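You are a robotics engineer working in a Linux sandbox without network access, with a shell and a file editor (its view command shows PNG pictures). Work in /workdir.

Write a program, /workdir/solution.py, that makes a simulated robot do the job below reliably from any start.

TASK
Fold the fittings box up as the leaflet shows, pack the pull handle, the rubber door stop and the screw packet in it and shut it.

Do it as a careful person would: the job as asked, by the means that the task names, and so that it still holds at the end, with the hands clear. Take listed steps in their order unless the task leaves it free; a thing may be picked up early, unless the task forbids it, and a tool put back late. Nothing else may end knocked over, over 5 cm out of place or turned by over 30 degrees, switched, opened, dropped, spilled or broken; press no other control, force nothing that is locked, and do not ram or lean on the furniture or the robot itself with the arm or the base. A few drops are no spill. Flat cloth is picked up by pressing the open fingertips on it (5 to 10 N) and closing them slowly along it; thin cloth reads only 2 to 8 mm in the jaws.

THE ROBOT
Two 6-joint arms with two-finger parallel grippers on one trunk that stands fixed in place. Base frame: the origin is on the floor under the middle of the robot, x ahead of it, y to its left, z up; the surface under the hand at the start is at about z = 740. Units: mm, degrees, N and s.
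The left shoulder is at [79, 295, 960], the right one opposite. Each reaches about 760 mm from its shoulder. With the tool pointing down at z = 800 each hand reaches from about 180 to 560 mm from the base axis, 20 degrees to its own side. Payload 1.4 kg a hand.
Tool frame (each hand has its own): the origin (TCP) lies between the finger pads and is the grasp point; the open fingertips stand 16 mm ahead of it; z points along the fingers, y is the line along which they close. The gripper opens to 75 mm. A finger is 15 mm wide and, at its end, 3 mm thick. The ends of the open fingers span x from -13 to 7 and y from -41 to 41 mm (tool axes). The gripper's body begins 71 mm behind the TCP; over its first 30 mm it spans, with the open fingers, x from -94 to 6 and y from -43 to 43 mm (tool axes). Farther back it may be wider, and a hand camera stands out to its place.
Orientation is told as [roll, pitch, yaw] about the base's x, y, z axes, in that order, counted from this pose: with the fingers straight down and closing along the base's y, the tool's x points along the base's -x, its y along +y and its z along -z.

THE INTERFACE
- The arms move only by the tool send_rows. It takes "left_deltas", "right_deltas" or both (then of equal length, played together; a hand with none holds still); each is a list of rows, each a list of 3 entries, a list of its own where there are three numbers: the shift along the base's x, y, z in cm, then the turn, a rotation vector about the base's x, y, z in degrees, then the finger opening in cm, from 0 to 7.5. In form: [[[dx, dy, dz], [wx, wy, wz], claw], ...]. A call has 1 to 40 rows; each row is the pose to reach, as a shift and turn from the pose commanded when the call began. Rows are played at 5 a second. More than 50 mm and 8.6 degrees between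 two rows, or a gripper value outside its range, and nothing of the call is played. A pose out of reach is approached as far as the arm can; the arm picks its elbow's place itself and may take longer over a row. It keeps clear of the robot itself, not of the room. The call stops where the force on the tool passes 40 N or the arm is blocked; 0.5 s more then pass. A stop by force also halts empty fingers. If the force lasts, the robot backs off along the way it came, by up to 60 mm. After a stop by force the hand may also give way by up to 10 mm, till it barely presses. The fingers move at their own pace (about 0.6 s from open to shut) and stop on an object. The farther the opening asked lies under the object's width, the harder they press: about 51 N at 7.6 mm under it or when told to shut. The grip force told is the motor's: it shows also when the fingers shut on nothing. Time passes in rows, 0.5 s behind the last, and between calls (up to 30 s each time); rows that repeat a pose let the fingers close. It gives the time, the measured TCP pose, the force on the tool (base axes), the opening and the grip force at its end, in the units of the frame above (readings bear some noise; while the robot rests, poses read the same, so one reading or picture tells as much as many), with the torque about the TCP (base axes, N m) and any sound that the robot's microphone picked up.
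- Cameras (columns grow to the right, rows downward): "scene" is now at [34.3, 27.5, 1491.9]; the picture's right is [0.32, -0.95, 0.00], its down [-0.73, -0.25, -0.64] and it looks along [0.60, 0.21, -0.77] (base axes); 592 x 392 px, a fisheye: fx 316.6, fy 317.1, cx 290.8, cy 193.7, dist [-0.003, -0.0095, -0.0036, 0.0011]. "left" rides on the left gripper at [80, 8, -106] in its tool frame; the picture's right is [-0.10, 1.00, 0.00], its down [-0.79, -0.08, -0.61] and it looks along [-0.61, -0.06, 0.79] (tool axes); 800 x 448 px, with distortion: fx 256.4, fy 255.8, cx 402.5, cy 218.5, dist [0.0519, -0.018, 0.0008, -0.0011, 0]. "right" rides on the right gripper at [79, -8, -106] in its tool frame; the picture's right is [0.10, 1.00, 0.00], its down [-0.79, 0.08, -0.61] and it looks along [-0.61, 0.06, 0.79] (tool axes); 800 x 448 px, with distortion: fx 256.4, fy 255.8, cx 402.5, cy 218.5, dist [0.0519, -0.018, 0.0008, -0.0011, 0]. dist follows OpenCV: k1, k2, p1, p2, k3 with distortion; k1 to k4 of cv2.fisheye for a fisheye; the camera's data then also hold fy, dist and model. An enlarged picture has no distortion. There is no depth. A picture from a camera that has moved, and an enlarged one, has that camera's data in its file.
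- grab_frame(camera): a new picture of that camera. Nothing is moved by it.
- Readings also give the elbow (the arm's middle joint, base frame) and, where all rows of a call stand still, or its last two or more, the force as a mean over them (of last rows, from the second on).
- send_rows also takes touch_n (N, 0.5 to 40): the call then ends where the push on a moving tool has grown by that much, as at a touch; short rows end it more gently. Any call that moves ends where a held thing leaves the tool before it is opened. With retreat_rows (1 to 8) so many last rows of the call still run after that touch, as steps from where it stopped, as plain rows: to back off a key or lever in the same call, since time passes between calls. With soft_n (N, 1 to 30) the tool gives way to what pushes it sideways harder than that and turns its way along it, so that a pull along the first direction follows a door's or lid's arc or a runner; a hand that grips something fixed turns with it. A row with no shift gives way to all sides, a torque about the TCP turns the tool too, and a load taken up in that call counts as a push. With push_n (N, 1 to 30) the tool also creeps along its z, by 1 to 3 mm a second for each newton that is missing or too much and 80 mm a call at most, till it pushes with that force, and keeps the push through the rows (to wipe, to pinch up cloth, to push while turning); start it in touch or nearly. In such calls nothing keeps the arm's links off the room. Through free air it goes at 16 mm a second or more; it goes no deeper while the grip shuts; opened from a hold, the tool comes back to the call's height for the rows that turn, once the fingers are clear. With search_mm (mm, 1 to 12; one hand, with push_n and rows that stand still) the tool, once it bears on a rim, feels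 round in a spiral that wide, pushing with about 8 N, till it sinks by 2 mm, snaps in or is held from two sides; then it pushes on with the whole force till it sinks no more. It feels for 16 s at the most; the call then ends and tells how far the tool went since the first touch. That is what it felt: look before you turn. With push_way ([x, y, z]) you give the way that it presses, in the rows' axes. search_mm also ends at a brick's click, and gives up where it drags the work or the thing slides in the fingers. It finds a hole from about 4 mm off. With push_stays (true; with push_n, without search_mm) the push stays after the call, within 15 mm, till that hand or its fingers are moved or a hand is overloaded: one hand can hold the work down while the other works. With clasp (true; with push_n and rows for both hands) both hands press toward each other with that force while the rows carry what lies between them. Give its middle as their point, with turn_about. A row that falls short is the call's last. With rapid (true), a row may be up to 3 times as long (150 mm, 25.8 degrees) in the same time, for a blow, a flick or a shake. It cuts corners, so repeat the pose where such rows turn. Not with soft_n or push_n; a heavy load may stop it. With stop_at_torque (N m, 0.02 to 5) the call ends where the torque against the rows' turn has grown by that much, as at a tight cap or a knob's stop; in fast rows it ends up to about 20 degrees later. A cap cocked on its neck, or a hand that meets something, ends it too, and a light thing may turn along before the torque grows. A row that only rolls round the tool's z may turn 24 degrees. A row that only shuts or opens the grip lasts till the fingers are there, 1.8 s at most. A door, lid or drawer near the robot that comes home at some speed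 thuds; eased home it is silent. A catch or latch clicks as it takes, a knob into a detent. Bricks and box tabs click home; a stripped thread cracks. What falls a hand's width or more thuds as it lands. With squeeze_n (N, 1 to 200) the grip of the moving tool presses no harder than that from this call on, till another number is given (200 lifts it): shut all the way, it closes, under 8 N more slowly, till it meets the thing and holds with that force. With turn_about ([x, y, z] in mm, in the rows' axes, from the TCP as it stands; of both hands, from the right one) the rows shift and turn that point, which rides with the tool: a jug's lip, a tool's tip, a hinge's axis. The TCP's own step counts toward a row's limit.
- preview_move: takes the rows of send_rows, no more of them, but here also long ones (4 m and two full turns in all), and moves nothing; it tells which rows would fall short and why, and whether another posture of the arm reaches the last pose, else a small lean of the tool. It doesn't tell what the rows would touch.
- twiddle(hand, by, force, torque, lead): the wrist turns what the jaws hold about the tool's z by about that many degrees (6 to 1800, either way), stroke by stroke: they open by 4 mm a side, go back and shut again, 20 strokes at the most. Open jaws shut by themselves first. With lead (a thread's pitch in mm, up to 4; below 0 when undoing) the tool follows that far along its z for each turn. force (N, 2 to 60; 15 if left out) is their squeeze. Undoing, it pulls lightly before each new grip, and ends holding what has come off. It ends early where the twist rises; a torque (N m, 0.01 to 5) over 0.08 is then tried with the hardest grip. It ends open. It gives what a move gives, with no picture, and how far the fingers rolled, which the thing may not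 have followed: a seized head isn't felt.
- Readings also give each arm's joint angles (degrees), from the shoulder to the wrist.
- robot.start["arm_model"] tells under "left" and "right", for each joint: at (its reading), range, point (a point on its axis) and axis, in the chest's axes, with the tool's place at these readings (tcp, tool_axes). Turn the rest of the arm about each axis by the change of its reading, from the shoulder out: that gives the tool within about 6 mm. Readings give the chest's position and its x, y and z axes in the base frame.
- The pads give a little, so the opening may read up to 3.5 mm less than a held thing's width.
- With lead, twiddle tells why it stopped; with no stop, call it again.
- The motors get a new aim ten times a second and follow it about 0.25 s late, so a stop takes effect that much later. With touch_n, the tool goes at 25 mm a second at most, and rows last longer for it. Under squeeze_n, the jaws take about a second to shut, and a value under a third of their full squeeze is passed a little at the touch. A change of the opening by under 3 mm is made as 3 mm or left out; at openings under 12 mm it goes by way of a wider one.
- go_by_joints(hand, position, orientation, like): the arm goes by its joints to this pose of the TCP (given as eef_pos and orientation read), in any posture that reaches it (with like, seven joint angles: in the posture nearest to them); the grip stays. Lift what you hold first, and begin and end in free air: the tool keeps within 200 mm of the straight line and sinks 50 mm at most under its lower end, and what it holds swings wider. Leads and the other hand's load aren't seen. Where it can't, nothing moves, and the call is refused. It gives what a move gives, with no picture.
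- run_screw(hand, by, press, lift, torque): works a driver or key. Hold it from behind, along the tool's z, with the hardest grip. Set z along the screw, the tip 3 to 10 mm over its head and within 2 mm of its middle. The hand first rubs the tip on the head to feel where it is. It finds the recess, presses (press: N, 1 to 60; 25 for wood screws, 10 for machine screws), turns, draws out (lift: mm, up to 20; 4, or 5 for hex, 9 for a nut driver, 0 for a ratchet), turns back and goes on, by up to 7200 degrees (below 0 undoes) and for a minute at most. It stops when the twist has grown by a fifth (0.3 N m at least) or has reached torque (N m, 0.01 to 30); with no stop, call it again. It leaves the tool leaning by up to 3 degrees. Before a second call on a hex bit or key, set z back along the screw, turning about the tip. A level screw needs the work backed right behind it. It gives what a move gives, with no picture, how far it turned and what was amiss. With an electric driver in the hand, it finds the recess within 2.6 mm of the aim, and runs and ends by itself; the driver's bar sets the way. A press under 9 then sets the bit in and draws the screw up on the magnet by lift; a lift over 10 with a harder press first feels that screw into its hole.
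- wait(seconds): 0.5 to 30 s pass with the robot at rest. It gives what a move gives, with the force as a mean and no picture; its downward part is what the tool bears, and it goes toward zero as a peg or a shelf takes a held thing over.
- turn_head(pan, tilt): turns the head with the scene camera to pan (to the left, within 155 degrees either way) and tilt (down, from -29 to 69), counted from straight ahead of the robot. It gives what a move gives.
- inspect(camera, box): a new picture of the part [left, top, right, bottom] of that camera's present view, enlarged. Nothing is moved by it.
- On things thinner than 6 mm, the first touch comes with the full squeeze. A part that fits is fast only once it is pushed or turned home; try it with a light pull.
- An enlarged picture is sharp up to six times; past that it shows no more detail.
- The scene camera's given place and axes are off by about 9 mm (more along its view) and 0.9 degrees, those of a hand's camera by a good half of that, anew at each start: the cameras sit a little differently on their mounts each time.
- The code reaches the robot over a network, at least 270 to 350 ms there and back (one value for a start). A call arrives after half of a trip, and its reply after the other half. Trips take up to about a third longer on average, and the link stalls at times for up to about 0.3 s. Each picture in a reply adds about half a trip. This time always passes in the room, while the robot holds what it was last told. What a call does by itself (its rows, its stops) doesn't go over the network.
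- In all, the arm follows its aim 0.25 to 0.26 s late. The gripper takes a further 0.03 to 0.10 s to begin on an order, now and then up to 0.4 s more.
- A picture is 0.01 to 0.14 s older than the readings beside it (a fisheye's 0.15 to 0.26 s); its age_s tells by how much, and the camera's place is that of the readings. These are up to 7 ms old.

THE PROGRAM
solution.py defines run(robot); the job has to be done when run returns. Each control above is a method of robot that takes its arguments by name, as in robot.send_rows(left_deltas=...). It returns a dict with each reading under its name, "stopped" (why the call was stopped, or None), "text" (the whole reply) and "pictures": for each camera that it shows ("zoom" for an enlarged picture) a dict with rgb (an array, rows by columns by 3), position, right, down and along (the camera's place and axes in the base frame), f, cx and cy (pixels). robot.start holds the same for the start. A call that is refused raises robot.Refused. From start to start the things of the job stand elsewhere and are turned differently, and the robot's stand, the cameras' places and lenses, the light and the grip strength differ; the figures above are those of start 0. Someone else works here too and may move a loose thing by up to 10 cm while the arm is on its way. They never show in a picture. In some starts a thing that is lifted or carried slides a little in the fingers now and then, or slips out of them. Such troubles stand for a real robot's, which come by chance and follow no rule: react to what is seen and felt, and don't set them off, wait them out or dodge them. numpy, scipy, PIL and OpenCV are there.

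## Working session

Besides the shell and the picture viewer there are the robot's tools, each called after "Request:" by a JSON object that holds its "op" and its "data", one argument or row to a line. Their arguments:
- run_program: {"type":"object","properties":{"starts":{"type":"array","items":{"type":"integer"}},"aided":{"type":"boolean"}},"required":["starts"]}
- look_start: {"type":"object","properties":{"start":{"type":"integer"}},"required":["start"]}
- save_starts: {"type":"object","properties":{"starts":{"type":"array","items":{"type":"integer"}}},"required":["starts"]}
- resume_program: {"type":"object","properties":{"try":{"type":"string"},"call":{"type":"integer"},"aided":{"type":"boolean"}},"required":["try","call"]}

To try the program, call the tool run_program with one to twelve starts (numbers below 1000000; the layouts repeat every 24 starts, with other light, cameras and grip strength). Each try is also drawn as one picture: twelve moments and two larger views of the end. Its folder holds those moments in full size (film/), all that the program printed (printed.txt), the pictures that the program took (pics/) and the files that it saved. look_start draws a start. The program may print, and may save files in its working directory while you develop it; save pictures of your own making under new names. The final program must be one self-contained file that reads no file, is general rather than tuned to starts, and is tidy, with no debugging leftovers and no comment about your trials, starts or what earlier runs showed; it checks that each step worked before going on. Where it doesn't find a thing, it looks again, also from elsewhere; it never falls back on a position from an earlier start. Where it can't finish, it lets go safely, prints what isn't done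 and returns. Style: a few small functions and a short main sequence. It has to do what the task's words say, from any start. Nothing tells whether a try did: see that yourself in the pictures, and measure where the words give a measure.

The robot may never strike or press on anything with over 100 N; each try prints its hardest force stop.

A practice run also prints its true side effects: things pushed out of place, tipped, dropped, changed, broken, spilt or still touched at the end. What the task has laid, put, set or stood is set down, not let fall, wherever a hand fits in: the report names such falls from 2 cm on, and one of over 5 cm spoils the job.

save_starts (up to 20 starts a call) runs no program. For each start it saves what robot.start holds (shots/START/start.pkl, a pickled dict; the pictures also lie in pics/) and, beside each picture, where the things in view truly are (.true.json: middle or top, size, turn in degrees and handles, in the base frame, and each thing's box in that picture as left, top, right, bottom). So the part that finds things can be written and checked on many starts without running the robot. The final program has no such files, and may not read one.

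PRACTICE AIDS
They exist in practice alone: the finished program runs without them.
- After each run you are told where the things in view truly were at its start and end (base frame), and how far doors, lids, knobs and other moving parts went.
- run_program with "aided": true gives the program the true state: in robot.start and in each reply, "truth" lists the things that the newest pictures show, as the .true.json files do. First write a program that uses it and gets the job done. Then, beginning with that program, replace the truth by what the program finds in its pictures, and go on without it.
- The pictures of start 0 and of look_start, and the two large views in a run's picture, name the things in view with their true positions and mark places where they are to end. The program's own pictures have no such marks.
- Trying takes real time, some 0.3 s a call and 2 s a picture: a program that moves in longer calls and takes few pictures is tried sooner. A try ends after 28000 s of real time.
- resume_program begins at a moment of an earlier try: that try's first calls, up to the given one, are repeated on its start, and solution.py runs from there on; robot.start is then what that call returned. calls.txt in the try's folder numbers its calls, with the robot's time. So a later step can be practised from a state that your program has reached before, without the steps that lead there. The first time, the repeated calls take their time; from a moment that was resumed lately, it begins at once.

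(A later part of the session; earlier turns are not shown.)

```bash
cd /workdir && sed -n '38,106p;600,1002p' solution.py
```

```text
# ---------------------------------------------------------------- the arms

SIDE = {"left": 1, "right": -1}
DOWN = np.diag([-1.0, 1.0, -1.0])
TIP = np.array([3.0, 0.0, 16.0])
LINKS = np.array([[21, 0, 0], [0, 0, 264], [-60, 0, 245], [0.9, 0, 73.6], [0, 0, 0], [44, 0, 166.6]])
AXES = np.array([Z, Y, Y, Y, X, Z])
MASS = np.array([0, 1.47, 0.98, 0.47, 0.2, 0.8])
STIFFNESS = np.array([80, 80, 80, 10, 10, 10.0])
FRICTION = np.array([0.45, 0.48, 0.45, 1.17, 1.1, 1.0])


def shoulder(hand):
    return np.array([60, 300 * SIDE[hand], 960.0])


def chain(hand, q):
    """The joints' places (the TCP last), their axes, and the tool's axes."""
    frame, points, axes = np.eye(3), [shoulder(hand)], []
    for angle, axis, link in zip(q, AXES, LINKS):
        frame = frame @ turn(axis * angle)
        axes.append(frame @ axis)
        points.append(points[-1] + frame @ link)
    return np.array(points), np.array(axes), frame


def tool_pose(hand, q):
    points, _, frame = chain(hand, q)
    return points[-1], frame


def joint_angles(hand, tcp, frame):
    wrist = tcp - frame @ LINKS[5] - shoulder(hand)
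    swing = np.degrees(np.arctan2(wrist[1], wrist[0]))
    back = turn(-swing * Z)
    pitch, yaw, roll = Rotation.from_matrix(back @ frame).as_euler("YXZ", degrees=True)
    pitch %= 360
    x, _, z = back @ wrist - LINKS[0] - turn(pitch * Y) @ LINKS[3]
    upper, fore, span = LINKS[1, 2], np.linalg.norm(LINKS[2]), np.hypot(x, z)
    bend = np.arccos(np.clip((span**2 - upper**2 - fore**2) / (2 * upper * fore), -1, 0.994))
    lift = np.degrees(np.arctan2(x, z) - np.arctan2(fore * np.sin(bend), upper + fore * np.cos(bend)))
    elbow = np.degrees(bend + np.arctan2(-LINKS[2, 0], LINKS[2, 2]))
    return np.array([swing, lift, elbow, pitch - lift - elbow, yaw, roll])


def levers(hand, q, point):
    """Metres that a point on the tool goes per radian of each joint."""
    points, axes, _ = chain(hand, q)
    return np.cross(axes, point - points[:-1]) / 1000


def weight_torques(hand, q):
    points, axes, _ = chain(hand, q)
    middles = (points[:-1] + points[1:]) / 2
    moments = [MASS[i:] @ (middles[i:] - points[i]) for i in range(6)]
    return (np.cross(moments, -0.00981 * Z) * axes).sum(1)


def bulk(hand, q):
    """Middles and radii of balls that cover the gripper, its camera and the wrist."""
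    points, axes, frame = chain(hand, q)
    on_tool = points[-1] + [[-80, -48, -80], [-80, 48, -80], [-80, 0, -75], [80, 0, -115], [0, 0, -45]] @ frame.T
    return np.r_[on_tool, [points[4] - 65 * axes[4], points[4], points[3]]], np.array([27, 27, 27, 25, 60, 35, 55, 65])


def read_joints(reply, hand):
    frame = Rotation.from_euler("xyz", reply[hand + "_orientation"], degrees=True).as_matrix() @ DOWN
    return joint_angles(hand, np.array(reply[hand + "_eef_pos"]), frame)


AT, HEAD, LEAN, GAP, PAD, FORCE = slice(0, 3), 3, slice(4, 6), 6, 7, slice(8, 11)
WORK_X = 393
NOWHERE = 1e4 * Y


def key(at=None, head=None, lean=None, gap=None, pad=None, force=(0, 0, 0)):
    """A waypoint in box axes; what is left out stays as it is.

    at: the place of the fingertips' middle, or of the point that lies pad mm from it along the tool's y;
    head: the heading of the hand's camera side; lean: degrees that the fingers point toward u and v;
    force: what the fingertip is to press with."""
    values = np.full(11, np.nan)
    for index, value in ((AT, at), (HEAD, head), (LEAN, lean), (GAP, gap), (PAD, pad), (FORCE, force)):
        if value is not None:
            values[index] = value
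    return values


def attitude(head, lean):
    return turn([lean[1], -lean[0], 0]) @ turn((head - 180) * Z) @ DOWN


def head_and_lean(frame):
    lean = unit(frame[:2, 2]) * np.degrees(np.arccos(np.clip(-frame[2, 2], -1, 1)))
    side = turn([-lean[1], lean[0], 0]) @ frame[:, 0]
    return np.degrees(np.arctan2(side[1], side[0])) % 360, lean


def pace(ways, speed):
    """Rows along waypoints (waypoint, hand, value) that start, round corners and end gently."""
    legs = (np.diff(ways, axis=0) * [1, 1, 1, 3.5, 5, 5, 0.3, 1, 2, 2, 2])
    marks = np.r_[0, np.cumsum(np.linalg.norm(legs, axis=2).max(1) + 0.01)]
    bends = np.linalg.norm(np.diff(unit(legs.reshape(len(legs), -1)), axis=0), axis=1)
    allowed = np.r_[4, 6 / (bends + 0.01), 1]
    gone = [0]
    while gone[-1] < marks[-1] or len(gone) % 10 != 1:
        limit = np.sqrt(allowed**2 + np.where(marks > gone[-1], 14, 28) * abs(marks - gone[-1])).min()
        gone.append(gone[-1] + min(speed, limit) / 10)
    rows = np.apply_along_axis(lambda values: np.interp(gone[10::10], marks, values), 0, ways)
    rows[..., GAP] = ways[np.minimum(np.searchsorted(marks, gone[10::10]), len(ways) - 1), :, GAP]
    return rows


def allowed(hand, q):
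    """The nearest angles that keep within the joints' ranges and ahead of the trunk."""
    tcp, frame = tool_pose(hand, q)
    short = max(228 - tcp[0], 172 - tcp[0] - 85 * frame[0, 0])
    if short > 0 and tcp[2] < TABLE + 90:
        lever = levers(hand, q, tcp + frame @ TIP) @ X
        q = q + np.degrees(lever / STIFFNESS * short / 1000 / (lever**2 @ (1 / STIFFNESS)))
    return np.clip(q, [-150, -90, 17, -86, -86, -116], [150, 110, 170, 86, 86, 116])


class Rig:
    """The robot, moved in box axes with its friction, softness and reading errors made up for."""

    def __init__(self, robot):
        self.robot, self.reply, self.belief = robot, robot.start, Belief((0, 0, 0), 1)
        self.overview, self.driver, self.adrift, self.laid = None, NOWHERE, set(), set()
        self.work_x, self.free_to, self.clicked = WORK_X, np.inf, False
        self.command = {hand: read_joints(self.reply, hand) for hand in SIDE}
        self.aim = dict(self.command)
        self.ways = {hand: np.zeros(6) for hand in SIDE}
        self.last = {hand: key(gap=self.reply[hand + "_finger_gap"], pad=0) for hand in SIDE}

    def as_key(self, hand, q, gap, pad):
        origin, axes = self.belief.frame()
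        tcp, frame = tool_pose(hand, q + self.belief.joint_error(hand, q, self.ways[hand]))
        frame = axes.T @ frame * [1, self.belief.mirror, 1]
        at = (tcp - origin) @ axes + frame @ (TIP + pad * Y)
        return key(at, *head_and_lean(frame), gap, pad, self.last[hand][FORCE])

    def base_key(self, point, frame, gap=None):
        """A waypoint that is given in the base frame."""
        frame = self.belief.frame()[1].T @ frame * [1, self.belief.mirror, 1]
        return key(self.belief.to_box(point), *head_and_lean(frame), gap, 0)

    def hands(self):
        """The hand on the side of the front wall, and the one on the side of the lid."""
        return ("right", "left")[::self.belief.mirror]

    def angle(self, name):
        return self.belief.angles()[name]

    def pinning(self):
        return [hand for hand in SIDE if self.last[hand][FORCE].any()]

    def gap(self, hand):
        return self.reply[hand + "_finger_gap"]

    def where(self, hand, pad=None):
        """Where the fingertip has got to."""
        pad = self.last[hand][PAD] if pad is None else pad
        return self.as_key(hand, read_joints(self.reply, hand), self.gap(hand), pad)[AT]

    def berth(self, hand, q, margin):
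        """The shift that keeps an arm so far from the screwdriver."""
        (middles, radii), (_, width, height) = bulk(hand, q), DRIVER.size
        away = middles - laid_at(self.driver, np.minimum(middles[:, 2:] - TABLE, height - width / 4) * Z)
        lack = np.maximum(0, radii + width / 2 + margin - np.linalg.norm(away, axis=1))
        return unit(lack @ unit(away)) * lack.max()

    def motor_aim(self, hand, row):
        """The motor angles of a row, and how much more they need to press with its force."""
        origin, axes = self.belief.frame()
        frame, point = axes @ attitude(row[HEAD], row[LEAN]), origin + axes @ row[AT]
        tcp, frame = point - frame @ (TIP + row[PAD] * Y), frame * [1, self.belief.mirror, 1]
        q = joint_angles(hand, tcp + self.berth(hand, joint_angles(hand, tcp, frame), 22), frame)
        lever = levers(hand, q, point)
        press = lever @ axes @ row[FORCE] / STIFFNESS
        press /= max(1, np.linalg.norm(press @ lever) / 0.128)
        return q - self.belief.joint_error(hand, q, self.ways[hand]), np.degrees(press)

    def move(self, ways, speed=40, hold=0, **options):
        """Takes each hand of ways through its waypoints, all in step."""
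        count, tracks = max(map(len, ways.values())), []
        for hand, keys in ways.items():
            pad = self.last[hand][PAD] if np.isnan(keys[0][PAD]) else keys[0][PAD]
            track = [self.as_key(hand, self.aim[hand], self.last[hand][GAP], pad)]
            for waypoint in keys + keys[-1:] * (count - len(keys)):
                track.append(np.where(np.isnan(waypoint), track[-1], waypoint))
            tracks.append(track)
            self.aim[hand] = read_joints(self.reply, hand)
        rows = []
        for row in pace(np.swapaxes(tracks, 0, 1), speed):
            rows.append({})
            for hand, values in zip(ways, row):
                q, press = self.motor_aim(hand, values)
                self.ways[hand] = np.clip(self.ways[hand] + (q - self.aim[hand]) / 0.1, -1, 1)
                self.aim[hand], self.last[hand] = q, values
                load = weight_torques(hand, q)
                drag = (FRICTION + 0.14 * abs(load)) * self.ways[hand] - 0.033 * load
                rows[-1][hand] = np.r_[allowed(hand, q + press + drag), values[GAP]]
        self.play(rows + rows[-1:] * hold, options)
        for hand in self.adrift & set(ways) - set(self.pinning()):
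            if self.last[hand][AT][2] > 44:
                self.settle(hand)

    def delta(self, hand, start, row):
        (p0, frame0), (p1, frame1) = tool_pose(hand, start), tool_pose(hand, row)
        return [list((p1 - p0) / 10), list(turn_of(frame1 @ frame0.T)), float(np.clip(row[6] / 10, 0, 7.5))]

    def play(self, rows, options):
        fine = [{hand: np.r_[self.command[hand], row[6]] for hand, row in rows[0].items()}]
        for row in rows:
            before = fine[-1]
            steps = [self.delta(hand, before[hand], row[hand]) for hand in row]
            count = 1 + int(max(max(np.linalg.norm(s[0]) / 4.7, np.linalg.norm(s[1]) / 8.2) for s in steps))
            fine += [{hand: before[hand] + (row[hand] - before[hand]) * (k + 1) / count for hand in row}
                     for k in range(count)]
        batch = fine[1:41]
        deltas = {hand + "_deltas": [self.delta(hand, self.command[hand], row[hand]) for row in batch] for hand in batch[0]}
        self.reply = self.robot.send_rows(**deltas, **options)
        self.clicked |= "click" in self.reply["text"]
        cut = re.search(r"(stopped in|out of reach.*?) row (\d+)(.*)", self.reply["text"])
        played = int(cut[2]) if cut else len(batch)
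        self.command.update({hand: row[:6] for hand, row in fine[played].items()})
        rest = self.after_cut(cut[3], fine[played], fine[played + 1:]) if cut else fine[played + 1:]
        if rest:
            self.play(rest, {})

    def after_cut(self, why, moved, rest):
        """Takes in that a call ended early; gives the rows to go on with, in which a pinning hand presses again."""
        self.adrift.update(SIDE)
        if not re.search(r"held thing left|short by [0-2]\.\d mm", why):
            rest = []
            for hand in moved:
                self.aim[hand], self.last[hand][FORCE] = read_joints(self.reply, hand), 0
                self.command[hand] = self.aim[hand]
        if "now the measured" in why:
            pins = {hand: np.r_[self.command[hand], self.last[hand][GAP]] for hand in self.pinning()}
            self.command = {hand: read_joints(self.reply, hand) for hand in SIDE}
            rest = [{**pins, **row} for row in rest or [{}] if pins or row]
        return rest

    def settle(self, hand):
        """After a call that was cut short, makes the robot's commanded pose the one that is reckoned with here."""
        tcp, frame = tool_pose(hand, self.command[hand])
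        angles = Rotation.from_matrix(frame @ DOWN).as_euler("xyz", degrees=True)
        try:
            self.reply = self.robot.go_by_joints(hand=hand, position=tcp.tolist(), orientation=angles.tolist())
            self.adrift.discard(hand)
        except self.robot.Refused:
            pass

    def grasp(self, hand, squeeze):
        """Shuts the fingers, and waits till they press."""
        self.move({hand: [key(gap=0)]}, hold=7, squeeze_n=squeeze)
        for _ in range(6):
            if self.reply[hand + "_gripper_force"] < squeeze / 2:
                self.reply = self.robot.wait(seconds=0.5)

    def insist(self, hand, way, most):
        """Pushes harder along way, up to most newtons, till the fingertip gets to its last waypoint."""
        for _ in range(4):
            goal, force = self.last[hand][AT], self.last[hand][FORCE]
            short = (goal - self.where(hand)) @ way
            if short < 3 or force @ way >= most:
                break
            self.move({hand: [key(goal, force=force + way * np.clip(short / 3, 1, 3))]}, 16)

    def shoot(self, name, middle=None, half=None):
        """A picture and what is known of the arms with it; the scene's may be enlarged round a spot on the table."""
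        if middle is None:
            shot = self.robot.grab_frame(camera=name)["pictures"][name]
        else:
            corners = [[middle[0] + a, middle[1] + b, TABLE] for a in (-half, 0, half) for b in (-half, 0, half)]
            pixels = np.clip(project(self.overview, corners), 0, self.overview["rgb"].shape[1::-1])
            box = [int(value) for value in (*pixels.min(0), *pixels.max(0))]
            shot = self.robot.inspect(camera=name, box=box)["pictures"]["zoom"]
        return dict(shot, name=name, axes=np.array([shot[k] for k in ("right", "down", "along")]),
                    joints={hand: (read_joints(self.reply, hand), self.ways[hand]) for hand in SIDE},
                    gaps={hand: self.gap(hand) for hand in SIDE}, **tones(shot["rgb"]))


# ---------------------------------------------------------------- finding the box

UPRIGHT = attitude(180, (0, 0))
# Place, heading and lean of the front hand and of the lid hand, from where their cameras look at the blank.
VIEWS = [(((-20, -130, 90), 265, (0, 5)), ((-20, 250, 90), 95, (0, -5))),
         (((-110, -50, 70), 180, (-10, 25)), ((-110, 190, 70), 180, (-10, -25))),
         (((20, -70, 55), 285, (-15, 0)), ((20, 230, 55), 75, (-15, 0))),
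         (((-70, -110, 70), 240, (25, -10)), ((-70, 240, 70), 120, (25, 10))),
         (((-100, -60, 45), 135, (0, 0)), ((-80, 240, 45), 225, (0, 0))),
         (((-30, -200, 120), 250, (0, 15)), ((-30, 330, 120), 110, (0, -15)))]
OPEN = [{"back": back, "lid": lid} for back in range(0, 91, 3) for lid in range(-9, min(back + 12, 82), 3)]


def withdraw(rig, hand, *further):
    """Eases off and lifts a hand clear of the box."""
    at = rig.where(hand)
    rig.move({hand: [key(at + 3 * Z), key([*at[:2], max(90, at[2] + 10)]), *further]})


def make_way(rig, hand):
    """Takes a hand to its end of the box, out of the head's view of it."""
    withdraw(rig, hand, key((0, -205 if hand == rig.hands()[0] else 335, 115), lean=(0, 0)))


def within_reach(rig, hand, point, frame=UPRIGHT, gap=None):
    """A waypoint in the base frame, with the fingers pointing outward as far as the arm needs to get there."""
    out = unit((point - shoulder(hand)) * (1, 1, 0))
    for lean in range(0, 40, 2):
        leaning = turn(np.cross(out, Z) * lean) @ frame
        q = joint_angles(hand, point - leaning @ TIP, leaning)
        if q[2] > 30 and q[3] < 83:
            break
    return rig.base_key(point, leaning, gap)


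def above_shoulder(rig, hand, out=300):
    return within_reach(rig, hand, np.array([310 - out / 5, out * SIDE[hand], TABLE + 250]))


def hands_aside(rig):
    ways = {}
    for hand in SIDE:
        if rig.where(hand)[2] < 80:
            withdraw(rig, hand)
        if np.linalg.norm(rig.where(hand, 0) - above_shoulder(rig, hand, 470)[AT]) > 40:
            ways[hand] = [above_shoulder(rig, hand), above_shoulder(rig, hand, 470)]
    if ways:
        rig.move(ways)


def box_picture(rig):
    return rig.shoot("scene", rig.belief.to_base((0, 65, 0)), 280)


def fit_box(rig, unsure=()):
    """Places the box by a new picture, which is given back if the box was found in it."""
    belief, shot, fits = rig.belief, dict(box_picture(rig), unsure=unsure), []
    index, before = belief.part["place"], belief.get("place")

    def fit_from(start, reaches):
        belief.reset(index, start, (15, 15, 4))
        fits.append((belief.update([shot], reaches), list(belief.get("place"))))

    fit_from(before, (24, 12, 6, 3))
    fit_from(before, (7, 4, 3))
    if max(fits)[0] < 0.8:
        fit_from(belief.search_box(shot, before[2] + np.arange(-40, 41, 4))[1], (12, 6, 3))
    share, place = max(fits)
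    belief.reset(index, place if share > 0.55 else before, (15, 15, 4))
    return shot if share > 0.55 and belief.update([shot], (3,)) else None


def find_box(rig):
    """Finds the flat blank, and on which side its lid lies."""
    hands_aside(rig)
    for pan in (0, 20, -20):
        rig.robot.turn_head(pan=pan, tilt=62)
        rig.overview = rig.shoot("scene")
        score, place, mirror = max((*Belief((0, 0, 0), m).search_box(rig.overview, range(-90, 90, 5)), m) for m in (1, -1))
        rig.belief = Belief(place, mirror, rig.belief.search_brink(rig.overview))
        if score > 0.3 and fit_box(rig):
            return
    raise Failed("the box was not found")


def find_driver(rig):
    """Finds the screwdriver of the job next to this one, which stands on its block as high as the wrists."""
    spots = np.array(list(product(range(350, 700, 75), range(-675, 700, 75), [TABLE])))
    best = max(rig.belief.search_things(rig.overview, spots, [DRIVER]), key=lambda match: match.score)
    rig.driver = best.place if best.score > 0.25 else NOWHERE


def viewpoint(rig, hand, at, head, lean):
    point = np.clip(rig.belief.to_base(at), (270, -310, 0), (440, 310, np.inf))
    out = (point - shoulder(hand)) * (1, 1, 0)
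    point -= unit(out) * max(0, np.linalg.norm(out) - 410)
    return key(rig.belief.to_box(point), head - rig.belief.get("place")[2] * rig.belief.mirror, lean, 75, 0)


def fit_views(belief, views):
    """The shares of the outline that are found in the hands' views, and the belief fitted to them.

    A fit that its first view leads astray is begun anew from the next view."""
    fits = []
    for first in range(len(views)):
        fitted = deepcopy(belief)
        shares = [fitted.update(shots, (40, 24, 12, 6, 3) if k < 2 else (16, 8, 4, 3))
                  for k, shots in enumerate(views[first:] + views[:first])]
        fits.append((shares, fitted))
        if np.mean(shares) > 0.86:
            break
    return max(fits, key=lambda fit: sum(fit[0]))


def calibrate(rig):
    """Learns the errors of the arms and cameras from pictures of the blank, whose shape is known."""
    find_box(rig)
    find_driver(rig)
    views = []
    rig.move({hand: [above_shoulder(rig, hand)] for hand in SIDE})
    for poses in VIEWS:
        rig.move({hand: [viewpoint(rig, hand, *pose)] for hand, pose in zip(rig.hands(), poses)}, hold=1)
        views.append([rig.shoot(hand) for hand in SIDE])
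    hands_aside(rig)
    for shots in zip(*views):
        rig.belief.learn_mount(shots)
    shares, rig.belief = fit_views(rig.belief, views[::-1])
    rig.belief.fix_robot()
    before = rig.belief.get("place")
    if min(shares) < 0.5 or not fit_box(rig) or abs(rig.belief.get("place") - before).max() > 2:
        raise Failed("the pictures of the blank do not agree")
    find_driver(rig)


def look(rig, *choices):
    """Finds the box again; takes from each list of folds the one that the picture bears out best."""
    if rig.angle("back") > 8 and not choices:
        choices = [OPEN]
    belief, unsure = rig.belief, [name for folds in choices for name in folds[0]]
    shot, pinned = fit_box(rig, unsure), rig.pinning()
    if not shot:
        hands_aside(rig)
        place = belief.search_box(rig.shoot("scene"), range(-60, 61, 4))[1]
        belief.reset(belief.part["place"], place, 1)
        shot = fit_box(rig, unsure)
    if not shot:
        raise Failed("the box is not to be seen in the shape it should have")
    for folds in choices:
        belief.set_folds(max(folds, key=lambda angles: belief.evidence(shot, angles)))
    if pinned and (not rig.pinning() or out_of_place(rig) > 2):
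        raise Failed("the box did not stay where it was pinned")
    return shot


def work_place(rig):
    """Where the box is folded: both hands reach its base, and one its lid, with room left beside the screwdriver."""
    room = np.sign(rig.driver[1]) * np.interp(abs(rig.driver[1]), (420, 490), (25, 0))
    return np.array([rig.work_x, -85 * rig.belief.mirror - room, 0])


def out_of_place(rig):
    return abs((rig.belief.get("place") - work_place(rig)) / (10, 13, 4)).max()


def slide_box(rig, goal):
    """Sets a fingertip on the base, and one on the lid while that lies flat, and draws the box to a place."""
    belief, lowering, drawing, lifting = rig.belief, {}, {}, {}
    for hand, v in zip(rig.hands(), (-45, 195) if rig.angle("back") < 8 else (-45,)):
        u = np.clip(370 - belief.to_base((0, v, 0))[0], -65, 35)
        ends = [belief.to_base((u, v, CARD)), laid_at(goal, np.array([u, v * belief.mirror, CARD]))]
        start, end = (within_reach(rig, hand, point, gap=0) for point in ends)
        end[FORCE] = 4 * unit(end[AT] - start[AT]) - 6 * Z
        lowering[hand] = [within_reach(rig, hand, ends[0] + height * Z, gap=0) for height in (110, 20)]
        drawing[hand] = [start, key(force=-6 * Z), key(force=end[FORCE]), end]
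        lifting[hand] = [key(force=-6 * Z), within_reach(rig, hand, ends[1] + 90 * Z)]
    for hand in rig.pinning():
        withdraw(rig, hand)
    rig.move({hand: [above_shoulder(rig, hand)] + keys for hand, keys in lowering.items()})
    rig.move(drawing, 10)
    rig.move(lifting)
    hands_aside(rig)
    look(rig)


# ---------------------------------------------------------------- the things to be packed

Grip = namedtuple("Grip", "cost hand point frame pitch opening thing")
```

```bash
cd /workdir && sed -n '1002,1062p;1355,1402p;1421,1498p' solution.py; ls -ld --time-style=full-iso runs/09[6-9]_start* | awk '{print $7,$9}' | sed -n '1p;12,15p;$p'
```

```text
Grip = namedtuple("Grip", "cost hand point frame pitch opening thing")
PACKING_PITCH = 12
SEEN = 0.5
BLANK_ROOM = whole((105, -185), (155, -135), (155, 135), (142, 250), (88, 314))
WORK_ROOM = whole((55, -230), (55, -190), (105, -190), (135, -140), (600, -140), (600, 315), (45, 315), (45, 350))


class Table:
    """A plan of the table: how far each spot is from what lies or stands there, and from the room the box needs."""

    def __init__(self, rig):
        belief, self.step = rig.belief, 4
        rgb, self.places = belief.plan(rig.shoot("scene"), (420, 0), 640, self.step, 0)
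        on_the_way = [(self.places.reshape(-1, 3) - (x, y, 0)) @ turn(yaw * Z) * (1, belief.mirror, 1)
                      for x, y, yaw in np.linspace(belief.get("place"), work_place(rig), 8)]
        covered = [within(BLANK_ROOM, points) for points in on_the_way] + [within(WORK_ROOM, on_the_way[-1])]
        covered = np.reshape(covered, (-1, *rgb.shape[:2]))
        off_box = self.step * distance_from(covered[0])
        self.free = bare_table(rgb, (off_box > 15) & (off_box < 50) & (self.places[..., 0] > 230)) | (off_box < 25)
        self.apart = self.step * distance_from(covered.any(0))
        self.short_of_table = self.places[..., 0] < belief.brink + 30
        rim = belief.rim(RIM_POINT)
        self.walls = belief.to_base(rim[rim[:, 2] > 10])

    def read(self, field, points):
        return sample(field, (np.asarray(points)[:, :2] - self.places[0, 0, :2])[:, ::-1] / self.step)

    def room(self, thing, also_free=False):
        """How far each spot is from anything but this thing."""
        own = np.linalg.norm(self.places[..., :2] - thing.place[:2], axis=2) < max(thing.size) / 2 + 28
        return self.step * distance_from(~(self.free | own | also_free))

    def trust(self, thing):
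        """1 if table or box lies round most of a thing that is seen, down to a half if none does."""
        return min(1, 0.5 + 0.8 * self.read(self.free.astype(float), girth(thing, 28)).mean())

    def free_to(self):
        """The x up to which nothing stands behind the box's work place."""
        x, y, _ = self.places[~self.free].T
        return x[(x > WORK_X + 100) & (abs(y) < 200)].min(initial=np.inf)

    def in_the_way(self, thing):
        return self.read(self.apart, girth(thing)).min() < 6

    def clear_height(self, start, end):
        """The height at which the fingertips pass the box between two points."""
        near = cdist(self.walls[:, :2], np.linspace(start[:2], end[:2], 20)).min(1) < 120
        return self.walls[near, 2].max(initial=TABLE + 30) + 55

    def spare_spot(self, grip):
        """A free spot beside the box's room, where the same hand takes the thing easily."""
        hand, length, width = grip.hand, max(grip.thing.size), grip.thing.size[1]
        apart = cv2.erode(self.apart, np.ones(((length - width) // self.step + 1, 1))) - width / 2
        reach = np.linalg.norm((self.places - shoulder(hand))[..., :2], axis=2)
        cost = (20 * np.maximum(0, 18 - apart) + 5 * np.maximum(0, abs(reach - 365) - 125)
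                + 5 * np.maximum(0, abs(self.places[..., 1] - 290 * SIDE[hand]) - 130)
                + 5 * np.maximum(0, 280 + 2 * landing_pitch(grip) - self.places[..., 0])
                + 0.1 * np.linalg.norm(self.places[..., :2] - (400, 280 * SIDE[hand]), axis=2)
                - np.interp(self.room(grip.thing) - length / 2, (-60, 10, 80), (-300, 0, 40)))
        return self.places.reshape(-1, 3)[cost.argmin()]

def fold_sides(rig):
    front, back = rig.hands()
    for name, u, lean in (("far side", 150.5, 20), ("near side", -150.5, 5)):
        hold(rig, back, (-15, 55), -38, edge=u)
        fold_panel(rig, front, name, (u, -50), 270, (0, lean), peak=145, force=7, least=68)


def swing_ear(rig, hand, name, lever):
    """Swings a standing ear in with the outer finger, tip first and rising, so that it does not dig in."""
    parent, crease, way, _ = PANELS[name]
    (u, v), path = np.sign(crease), []
    for angle in np.linspace(min(rig.angle(name) - 28, -38), 112, 8):
        at, frame = on_panel(name, np.array([u * (112 + max(0, angle) / 25), crease[1], -5]) + lever * way,
                             {parent: 74 if angle > 0 else 90, name: angle})
        lean = np.interp(angle, (-40, 0), (0, 14)) * frame[0, 2], -36 * v
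        path.append(key(at, 180 - 90 * v, lean, force=0.7 * frame[:, 2]))
    at, head = path[0][AT], path[0][HEAD]
    rig.move({hand: [key(at + 75 * Z, head, path[0][LEAN], 72, outer_pad(head, u * X, 72)), key(at)]})
    rig.move({hand: path}, 16, hold=1)
    rig.move({hand: [key(path[4][AT]), key(path[3][AT] + 12 * way + 10 * Z), key(path[3][AT] + 12 * way + 65 * Z)]}, 25)


def pinch_ear(rig, hand, name, width):
    """Straddles a side wall, which doubles its ear back, and squeezes the two together."""
    u, v = np.sign(PANELS[name][1])
    away, over = np.array([u * 110, v * 128, 24]), np.array([u * 99, v * 52, 24])
    rig.move({hand: [key(away + 55 * Z, 180 - 90 * v, (0, -25 * v), 60, 0), key(away)]})
    rig.move({hand: [key(over)]}, 16)
    rig.move({hand: [key(over - u * (width / 2 - 4) * X, gap=width)]}, hold=3, squeeze_n=200)
    rig.move({hand: [key(over, gap=50), key(over + 28 * v * Y), key(over + 28 * v * Y + 55 * Z)]}, 25)


def fold_ears(rig, hand, end, width, least):
    for name in (f"near {end} ear", f"far {end} ear"):
        look(rig, any_fold(name))
        for lever, share in ((43, 1), (37, 0.8), (46, 0.6)):
            if rig.angle(name) >= least:
                break
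            if rig.angle(name) < 55:
                swing_ear(rig, hand, name, lever)
            pinch_ear(rig, hand, name, width * share)
            make_way(rig, hand)
            rig.belief.set_folds({name: 90})
            look(rig, any_fold(PANELS[name][0]), any_fold(name))
        if rig.angle(name) < least:
            raise Failed(f"the {name} does not stay in")


def raise_front(rig, hand):
    """Lifts the three front panels as one and bends them up against the ears."""
    start_fold(rig, hand, (-25, -178), -Y, 50, 180, (0, 0), 38)
    bend(rig, hand, "inner", (-20, -178), between(FRONT, (0, 5, 5), (45, 10, 15), (84, 14, 18)), 1.5, 180, (10, 0), 35)
    make_way(rig, hand)
    look(rig, UNLOCKED)
    if rig.angle("front") < 25:
        raise Failed("the front wall does not stay up")


def along_top(wall, top, depth=58, gap=None):
    """Fingers that reach so far down over the inner wall and the wall's top, at these folds."""
    at, _ = on_panel("top", [-18, depth - 181, CARD / 2], {"front": wall, "top": top})
    return key(at, *rolled(180, (10, 0), Y, 90 - wall - top), gap, 0)


def crease_top(rig, hand):
    """Takes the inner wall and the narrow wall top together and bends them over, so that they will clear the ears."""
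    wall, top = rig.angle("front"), rig.angle("top") + rig.angle("inner")
    rig.move({hand: [along_top(wall, top, -20, 44)]})
    rig.move({hand: [along_top(wall, top)]}, 20)
    rig.grasp(hand, 20)
    rig.move({hand: [along_top(*folds) for folds in np.linspace((wall, top), (42, 96), 5)]}, 30, hold=1)
    rig.move({hand: [along_top(47, 48)]}, 30)
    rig.move({hand: [key(gap=36), along_top(47, 48, -20)]}, 25)
    make_way(rig, hand)
    look(rig, UNLOCKED)


def on_inner(*stages):
    """The inner finger on the inner wall, through stages of three folds and a push along v and z."""
    return [key(on_panel("inner", [-10, -166, 0], stage)[0], 180, (0, 0), 66, 33, (0, stage["v"], stage["z"]))
            for stage in between(FRONT + ("v", "z"), *stages)]


def roll_over(rig, hand):
    """Presses the inner wall down over the ears; easing off in between lets them slide back to the front wall."""
    wall, *curl = (rig.angle(name) for name in FRONT)
    level, eased, down = (68, 82, 50, -2, -8), (84, 58, 29, 0.5, -2.5), (84, 80, 58, -2, -9)
    path = on_inner((wall - 15, *curl, 0, 0), (min(76, 150 - sum(curl)), *curl, 1, -1), level)
    rig.move({hand: [key(path[0][AT] + 40 * Z, 180, (0, 0), 66, 33), path[0]]})
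    rig.move({hand: path}, 14)
    for _ in range(4):
        rig.move({hand: on_inner(level, eased)}, 8, hold=2)
        rig.move({hand: on_inner(eased, down)}, 14)
        if rig.where(hand)[2] < 38:
            rig.move({hand: on_inner(down, (88, 84, 74, -5, -4))}, 14)
            return True
    return False


def lock_tabs(rig, hand):
    """Squeezes the inner wall against the front wall; rolling the fingers lifts it over the floor or drives it down."""
    rig.move({hand: [key(gap=0, pad=18, force=(0, -4, -2))]}, 8, hold=2, squeeze_n=200)
    for squeeze, roll in ((24, 14), (30, 18), (36, 22), (30, 22)):
        lifting = [key((-10, -72, 19), lean=(0, roll), pad=0)] if rig.gap(hand) > 14 else []
        rig.move({hand: lifting + [key((-10, -73, 17), lean=(0, 0), pad=0)]}, 12, hold=3, squeeze_n=200)
        if 5 < rig.gap(hand) < 14:
            rig.move({hand: [key(lean=(0, -roll), force=(0, -8, -8))]}, 12, hold=3, squeeze_n=squeeze)
        if rig.clicked:
            break
    rig.move({hand: [key(), key(gap=36), key(lean=(0, 0))]}, 12)


def tuck_front(rig, hand):
    if roll_over(rig, hand):
        lock_tabs(rig, hand)
    make_way(rig, hand)
    look(rig, [LOCKED] + [{**{name: rig.angle(name) for name in LOCKED}, **folds} for folds in UNLOCKED])
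    if rig.angle("front") < 90:
        raise Failed("the front wall's tabs are not in their slots")


def bear_on_front(rig, hand, force):
    """Presses the front wall's top down with both fingers."""
    rig.move({hand: [key((0, -60, 115), 92, (0, 48), 60, 0), key((0, -60, 63))]})
    rig.move({hand: [key((0, -60, 52)), key(force=-force * Z)]}, 12, hold=2)

07:55:17.174489245 runs/096_start254
07:55:17.558489261 runs/096_start277
08:05:26.526514946 runs/097_start261
08:39:55.350602206 runs/098_start261
08:39:07.194600175 runs/098_start285
09:01:17.330656278 runs/099_start281
```

```bash
cd /workdir && for f in mont.py ed.py seg.sh sum.sh last.sh sh.py; do echo "--- $f"; cat $f | cut -c1-260; done; ls runs/*/ck_fold_front.pkl | tail -30 | tr '\n' ' '; echo; d=$(ls runs/*/ck_raise_back.pkl | tail -1 | xargs dirname); echo $d; sed -n '/CHECKPOINT fold_front /,/CHECKPOINT raise_back/p' $d/out.txt | cut -c1-170; grep -n "peek" src/[d-g]*.py | wc -l
```

```text
--- mont.py
import sys
from PIL import Image, ImageDraw
def mont(files,out,cols=3,w=592):
    ims=[Image.open(f).convert('RGB') for f in files]
    ims=[i.resize((w,int(i.height*w/i.width)),Image.LANCZOS) for i in ims]
    h=max(i.height for i in ims); rows=(len(ims)+cols-1)//cols
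    M=Image.new('RGB',(w*cols,h*rows))
    for k,i in enumerate(ims):
        ImageDraw.Draw(i).text((4,4),files[k].split('/')[-1],fill=(255,0,0))
        M.paste(i,(k%cols*w,k//cols*h))
    M.save(out)
if __name__=='__main__':
    mont(sys.argv[3:],'m.png',int(sys.argv[1]),int(sys.argv[2]))
--- ed.py
def sub(f,*pairs):
    f=f if '/' in f or f.endswith('.py') else __import__('glob').glob(f'/workdir/src/{f}_*.py')[0]
    s=open(f).read()
    for a,b in zip(pairs[::2],pairs[1::2]):
        assert a in s,(f,a); s=s.replace(a,b)
    open(f,'w').write(s)
def put(f,text):
    """replace (or append) top-level defs / methods by name"""
    import re,glob
    f=glob.glob(f'/workdir/src/{f}_*.py')[0]; s=open(f).read(); text=text.strip('\n')
    ind=re.match(' *',text)[0]; name=re.match(r' *((def|class) \w+)',text)[1]
    m=re.search(rf'^{ind}{name}\b.*?(?=\n+ {{0,{len(ind)}}}\S|\n*\Z)',s,re.S|re.M); assert m,name
    open(f,'w').write(s[:m.start()]+text+s[m.end():])
--- seg.sh
#!/bin/sh
# seg.sh run from to
awk -v a=$2 -v b=$3 '{n=($1=="T"||$1=="NOTE"||$1=="CLIP"||$1=="CLOSE")?$2:$1} n+0>=a&&n+0<=b' /workdir/runs/$1/out.txt | sed -E 's/ err \[.*//; s/ f=0 0 0//' | cut -c1-130; echo
--- sum.sh
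#!/bin/sh
# sum.sh [run] : compact overview
cd /workdir; MAX=${MAX:-1700} ./last.sh "^(NOTE|FAILED|GAVE|CHECK|PICK|   found|$MORE^CLIP|Trace|.*Error)" 150 $1 | sed -E "s/@ (fold_|clear_|place_|raise_)?([a-z])[a-z]*_?([a-z]?)[a-z]* ([0-9]+) t[0-9]+/\2\3\4/g; s/\['heard: click, click'\]/CLICK/g; s/ \(the 
--- last.sh
#!/bin/sh
# [MAX=chars] [FROM=step] last.sh [regex] [width] [run]
cd /workdir; date +%T; n=${3:-$(ls runs | tail -1 | cut -c1-3)}; for d in runs/${n}*; do echo "== $d"; (grep -hE "^(NOTE|FAILED|CLOSE)" $d/out.txt | sed -n "0,/xxxx/p" >/dev/null; sed -n "/${FROM:-.}/,\$p" $d/out.txt; tail -2 $d/printed.txt) | grep -v -e nanva
--- sh.py
from off import *
np.set_printoptions(precision=0)
def unaided(run,f,ref):
    c=json.load(open(f'runs/{run}/pics/{f}_zoom.json')); rgb=np.array(Image.open(f'runs/{run}/pics/{f}_zoom.png').convert('RGB'))
    s={k:np.array(v) if isinstance(v,list) else v for k,v in c.items()}
    s.update(rgb=rgb,name='scene',axes=np.array([s[k] for k in('right','down','along')]),joints=ref['joints'],gaps=ref['gaps'],x=ref['x'].copy(),mirror=ref['mirror'],T={},**tones(rgb))
    B=bel(s); s['x'][B.part['scene mount']]=0; return s
def fitted(s,brink):
    import types; B=bel(s); B.brink=brink; rig=types.SimpleNamespace(belief=B,shoot=lambda *a:s); return B,fit_box(rig,['back','lid','flap'])
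def cases():
    for d in sorted(glob.glob('runs/07[789]_*')+glob.glob('runs/085*')):
        if os.path.exists(d+'/ck_shut.pkl'): yield d[5:],load(sorted(glob.glob(d+'/shots/*.pkl'))[-1]),pickle.load(open(d+'/ck_shut.pkl','rb'))[1].get('brink',0)
    ref=load(sorted(glob.glob('runs/085_start102/shots/*.pkl'))[-1])
    for r,f in (('086_start245',380),('086_start245',406),('081_start113',417),('081_start113',442)): yield r,unaided(r,f,ref),275
if __name__=='__main__':
  for n,s,br in cases():
    B,sh=fitted(s,br); E=np.array([B.evidence(sh,a) for a in TUCKED]).reshape(3,-1)
    A=max((B.evidence(sh,{**a,'flap':B.angles()['flap']}),a['back'],a['lid']) for a in OPEN if a['back']<67)
    print(n.replace('_start',':'),B.mirror,E.max(0).astype(int),np.array(A).astype(int),'%.2f'%SHARE[-1])
runs/075_start1/ck_fold_front.pkl runs/075_start11/ck_fold_front.pkl runs/075_start2/ck_fold_front.pkl runs/075_start20/ck_fold_front.pkl runs/075_start3/ck_fold_front.pkl runs/075_start5/ck_fold_front.pkl runs/075_start9/ck_fold_front.pkl runs/077_start2/ck_fold_front.pkl runs/077_start21/ck_fold_front.pkl runs/077_start4/ck_fold_front.pkl runs/077_start6/ck_fold_front.pkl runs/078_start12/ck_fold_front.pkl runs/078_start13/ck_fold_front.pkl runs/078_start14/ck_fold_front.pkl runs/078_start7/ck_fold_front.pkl runs/078_start8/ck_fold_front.pkl runs/079_start15/ck_fold_front.pkl runs/079_start16/ck_fold_front.pkl runs/079_start17/ck_fold_front.pkl runs/079_start22/ck_fold_front.pkl runs/079_start23/ck_fold_front.pkl runs/083_start102/ck_fold_front.pkl runs/083_start109/ck_fold_front.pkl runs/083_start112/ck_fold_front.pkl runs/085_start102/ck_fold_front.pkl runs/085_start109/ck_fold_front.pkl runs/085_start112/ck_fold_front.pkl runs/088_start247/ck_fold_front.pkl runs/088_start250/ck_fold_front.pkl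 runs/088_start253/ck_fold_front.pkl 
runs/088_start250
CHECKPOINT fold_front 153 t=432
154 l at=-26 -45 23 o=182 0 0 d=-5 2 1 f=0 0 0 F=0 0 -2 g=0
154 r at=-34 195 23 o=182 0 0 d=-2 -4 -1 f=0 0 0 F=0 -1 -2 g=0
155 l at=-30 -30 3 o=182 0 0 d=-3 6 -3 f=-1 4 -6 F=4 3 -5 g=0
155 r at=-44 210 3 o=182 0 0 d=-10 13 0 f=-2 3 -6 F=-5 4 -4 g=0
156 l at=-30 -30 93 o=182 0 0 d=3 -2 2 f=0 0 0 F=0 1 3 g=0
156 r at=-44 210 93 o=182 0 0 d=0 -3 0 f=0 0 0 F=0 0 2 g=0
157 l at=-171 -374 250 o=182 0 0 d=1 0 0 f=0 0 0 F=1 -4 2 g=0
157 r at=-199 565 250 o=182 0 0 d=-1 3 0 f=0 0 0 F=2 3 2 g=0
   T 158 top=88 inner=92 x=400 y=84 yaw=0 | saw  fit 0.99 err [-7.6 -0.7 -0.5]
159 l at=-15 136 13 o=180 0 25 d=-2 1 -1 f=0 0 0 F=0 0 -3 g=0
160 l at=-15 136 3 o=180 0 25 d=-6 -5 -8 f=0 0 -22 F=1 -2 -25 g=0
   T 161  | saw  fit 0.97 err [-7.4 -0.5 -0.5]
162 r at=90 228 13 o=90 -2 -20 d=-2 -2 -2 f=0 0 0 F=0 0 -1 g=56
163 r at=90 228 3 o=90 -2 -20 d=-8 2 -6 f=-4 0 -23 F=-2 1 -26 g=46
164 r at=94 228 3 o=86 23 -21 d=-3 0 -3 f=-2 0 -18 F=-7 1 -10 g=33
165 r at=94 228 3 o=81 45 -22 d=-6 1 -8 f=0 0 -14 F=-1 1 -14 g=29
166 r at=90 228 48 o=90 0 -20 d=0 0 -2 f=0 0 0 F=8 -1 -1 g=56
167 r at=147 228 2 o=90 -2 -20 d=-2 1 -1 f=0 0 0 F=0 0 -6 g=70
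168 r at=69 228 9 o=90 0 -20 d=-9 2 -4 f=-2 0 -8 F=-1 -1 -10 g=70
169 r at=120 228 85 o=90 0 -20 d=1 1 1 f=0 0 0 F=-1 1 2 g=70
170 r at=0 335 115 o=90 0 0 d=0 1 1 f=0 0 0 F=-2 1 0 g=70
   T 171 fw=93 | saw fw=94 fit 0.92 err [-7.4  0.3  0.4]
172 r at=-90 228 13 o=90 2 -20 d=0 2 -1 f=0 0 0 F=-1 -1 -2 g=55
173 r at=-90 228 3 o=90 2 -20 d=-1 5 -3 f=4 0 -23 F=3 -1 -26 g=45
174 r at=-94 228 3 o=94 -23 -21 d=-4 5 -2 f=2 0 -18 F=6 -2 -18 g=36
175 r at=-94 228 3 o=99 -45 -22 d=-3 4 -2 f=0 0 -14 F=4 0 -15 g=34
176 r at=-90 228 48 o=90 0 -20 d=0 0 -1 f=0 0 0 F=-4 1 0 g=56
177 r at=-147 228 2 o=90 2 -20 d=-1 2 -1 f=0 0 0 F=-1 0 -3 g=70
178 r at=-69 228 9 o=90 0 -20 d=-4 1 -4 f=2 0 -8 F=5 0 -7 g=70
179 r at=-120 228 85 o=90 0 -20 d=1 1 0 f=0 0 0 F=0 -1 3 g=70
180 r at=0 335 115 o=90 0 0 d=2 2 -2 f=0 0 0 F=5 -1 1 g=70
   T 181 nw=91 | saw nw=90 fit 0.98 err [-7.2  0.3  0.3]
182 l at=0 -205 115 o=180 0 0 d=0 1 0 f=0 0 0 F=2 0 2 g=0
CHECKPOINT fold_wings 182 t=524
183 l at=-15 -12 13 o=180 0 32 d=-2 1 2 f=0 0 0 F=0 0 -2 g=0
184 l at=-15 -12 3 o=180 0 32 d=-7 -4 -8 f=0 0 -22 F=0 0 -24 g=0
   T 185 ffe=90 | saw  fit 0.97 err [-7.   0.2  0.3]
186 r at=-15 262 13 o=180 0 -2 d=0 -2 0 f=0 0 0 F=-1 -1 -1 g=58
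187 r at=-15 262 3 o=180 0 -2 d=-3 -5 -5 f=0 -4 -23 F=-1 0 -25 g=48
188 r at=-15 266 3 o=180 0 24 d=-3 0 -4 f=0 -2 -18 F=3 -5 -17 g=37
189 r at=-15 266 3 o=180 0 47 d=-4 0 -4 f=0 0 -14 F=3 -4 -15 g=36
190 r at=-15 262 48 o=180 0 0 d=0 1 -1 f=0 0 0 F=-3 1 1 g=56
191 r at=-15 319 2 o=180 0 -2 d=-3 -1 -2 f=0 0 0 F=0 0 -1 g=70
192 r at=-15 268 31 o=180 0 0 d=0 7 2 f=0 -3 0 F=3 -6 -2 g=70
193 r at=-15 268 31 o=180 0 0 d=1 -5 0 f=0 -5 0 F=-2 -4 -2 g=70
194 r at=-15 308 74 o=180 0 0 d=3 4 1 f=0 0 0 F=1 0 2 g=70
195 r at=0 335 115 o=180 0 0 d=0 0 1 f=0 0 0 F=0 2 2 g=70
   T 196 flap=45 | saw flap=46 fit 0.98 err [-7.1 -1.8  0.4]
197 l at=0 -205 115 o=180 0 0 d=2 0 0 f=0 0 0 F=3 -1 1 g=0
CHECKPOINT fold_flap 197 t=566
198 l at=-15 30 13 o=180 0 36 d=-3 1 1 f=0 0 0 F=-1 -1 -2 g=0
199 l at=-15 30 3 o=180 0 36 d=-7 -4 -6 f=0 0 -16 F=0 0 -17 g=0
   T 200  | saw  fit 0.99 err [-7.2 -1.  -0.6]
201 r at=-30 284 20 o=184 11 -40 d=-1 0 -2 f=0 0 0 F=1 -1 -2 g=40
202 r at=-30 284 20 o=184 11 -40 d=0 -2 0 f=0 0 0 F=-2 0 0 g=3
204 r at=-30 181 181 o=179 10 12 d=-1 -2 -4 f=0 0 0 F=5 -4 4 g=2
205 r at=-30 258 102 o=181 10 -16 d=0 -4 1 f=0 0 0 F=0 3 -2 g=2
206 r at=-30 258 102 o=181 10 -16 d=-2 4 -1 f=0 0 0 F=0 0 -2 g=40
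207 r at=-30 348 132 o=181 10 -16 d=-2 0 -1 f=0 0 0 F=2 1 0 g=40
   T 208 back=16 | saw back=18 lid=-3 fit 1.00 err [-7.3 -2.4  0.4]
209 r at=-75 305 16 o=180 0 -52 d=-1 2 -1 f=0 0 0 F=2 2 -2 g=0
210 r at=-10 117 75 o=180 0 -52 d=-1 3 -3 f=0 0 0 F=-1 -2 -2 g=0
211 r at=-10 68 80 o=180 0 -52 d=-2 4 -6 f=0 -3 -1 F=3 -5 -2 g=0
212 r at=-40 310 50 o=180 0 -20 d=-3 2 -1 f=0 0 0 F=-2 1 1 g=0
213 r at=0 335 115 o=180 0 0 d=-1 0 -1 f=0 0 0 F=5 -1 1 g=0
   T 214 back=37 | saw back=39 lid=-3 fit 0.99 err [-7.3 -1.7 -0.7]
215 l at=0 -205 115 o=180 0 0 d=1 1 1 f=0 0 0 F=5 0 1 g=0
CHECKPOINT raise_back 215 t=618
20
```

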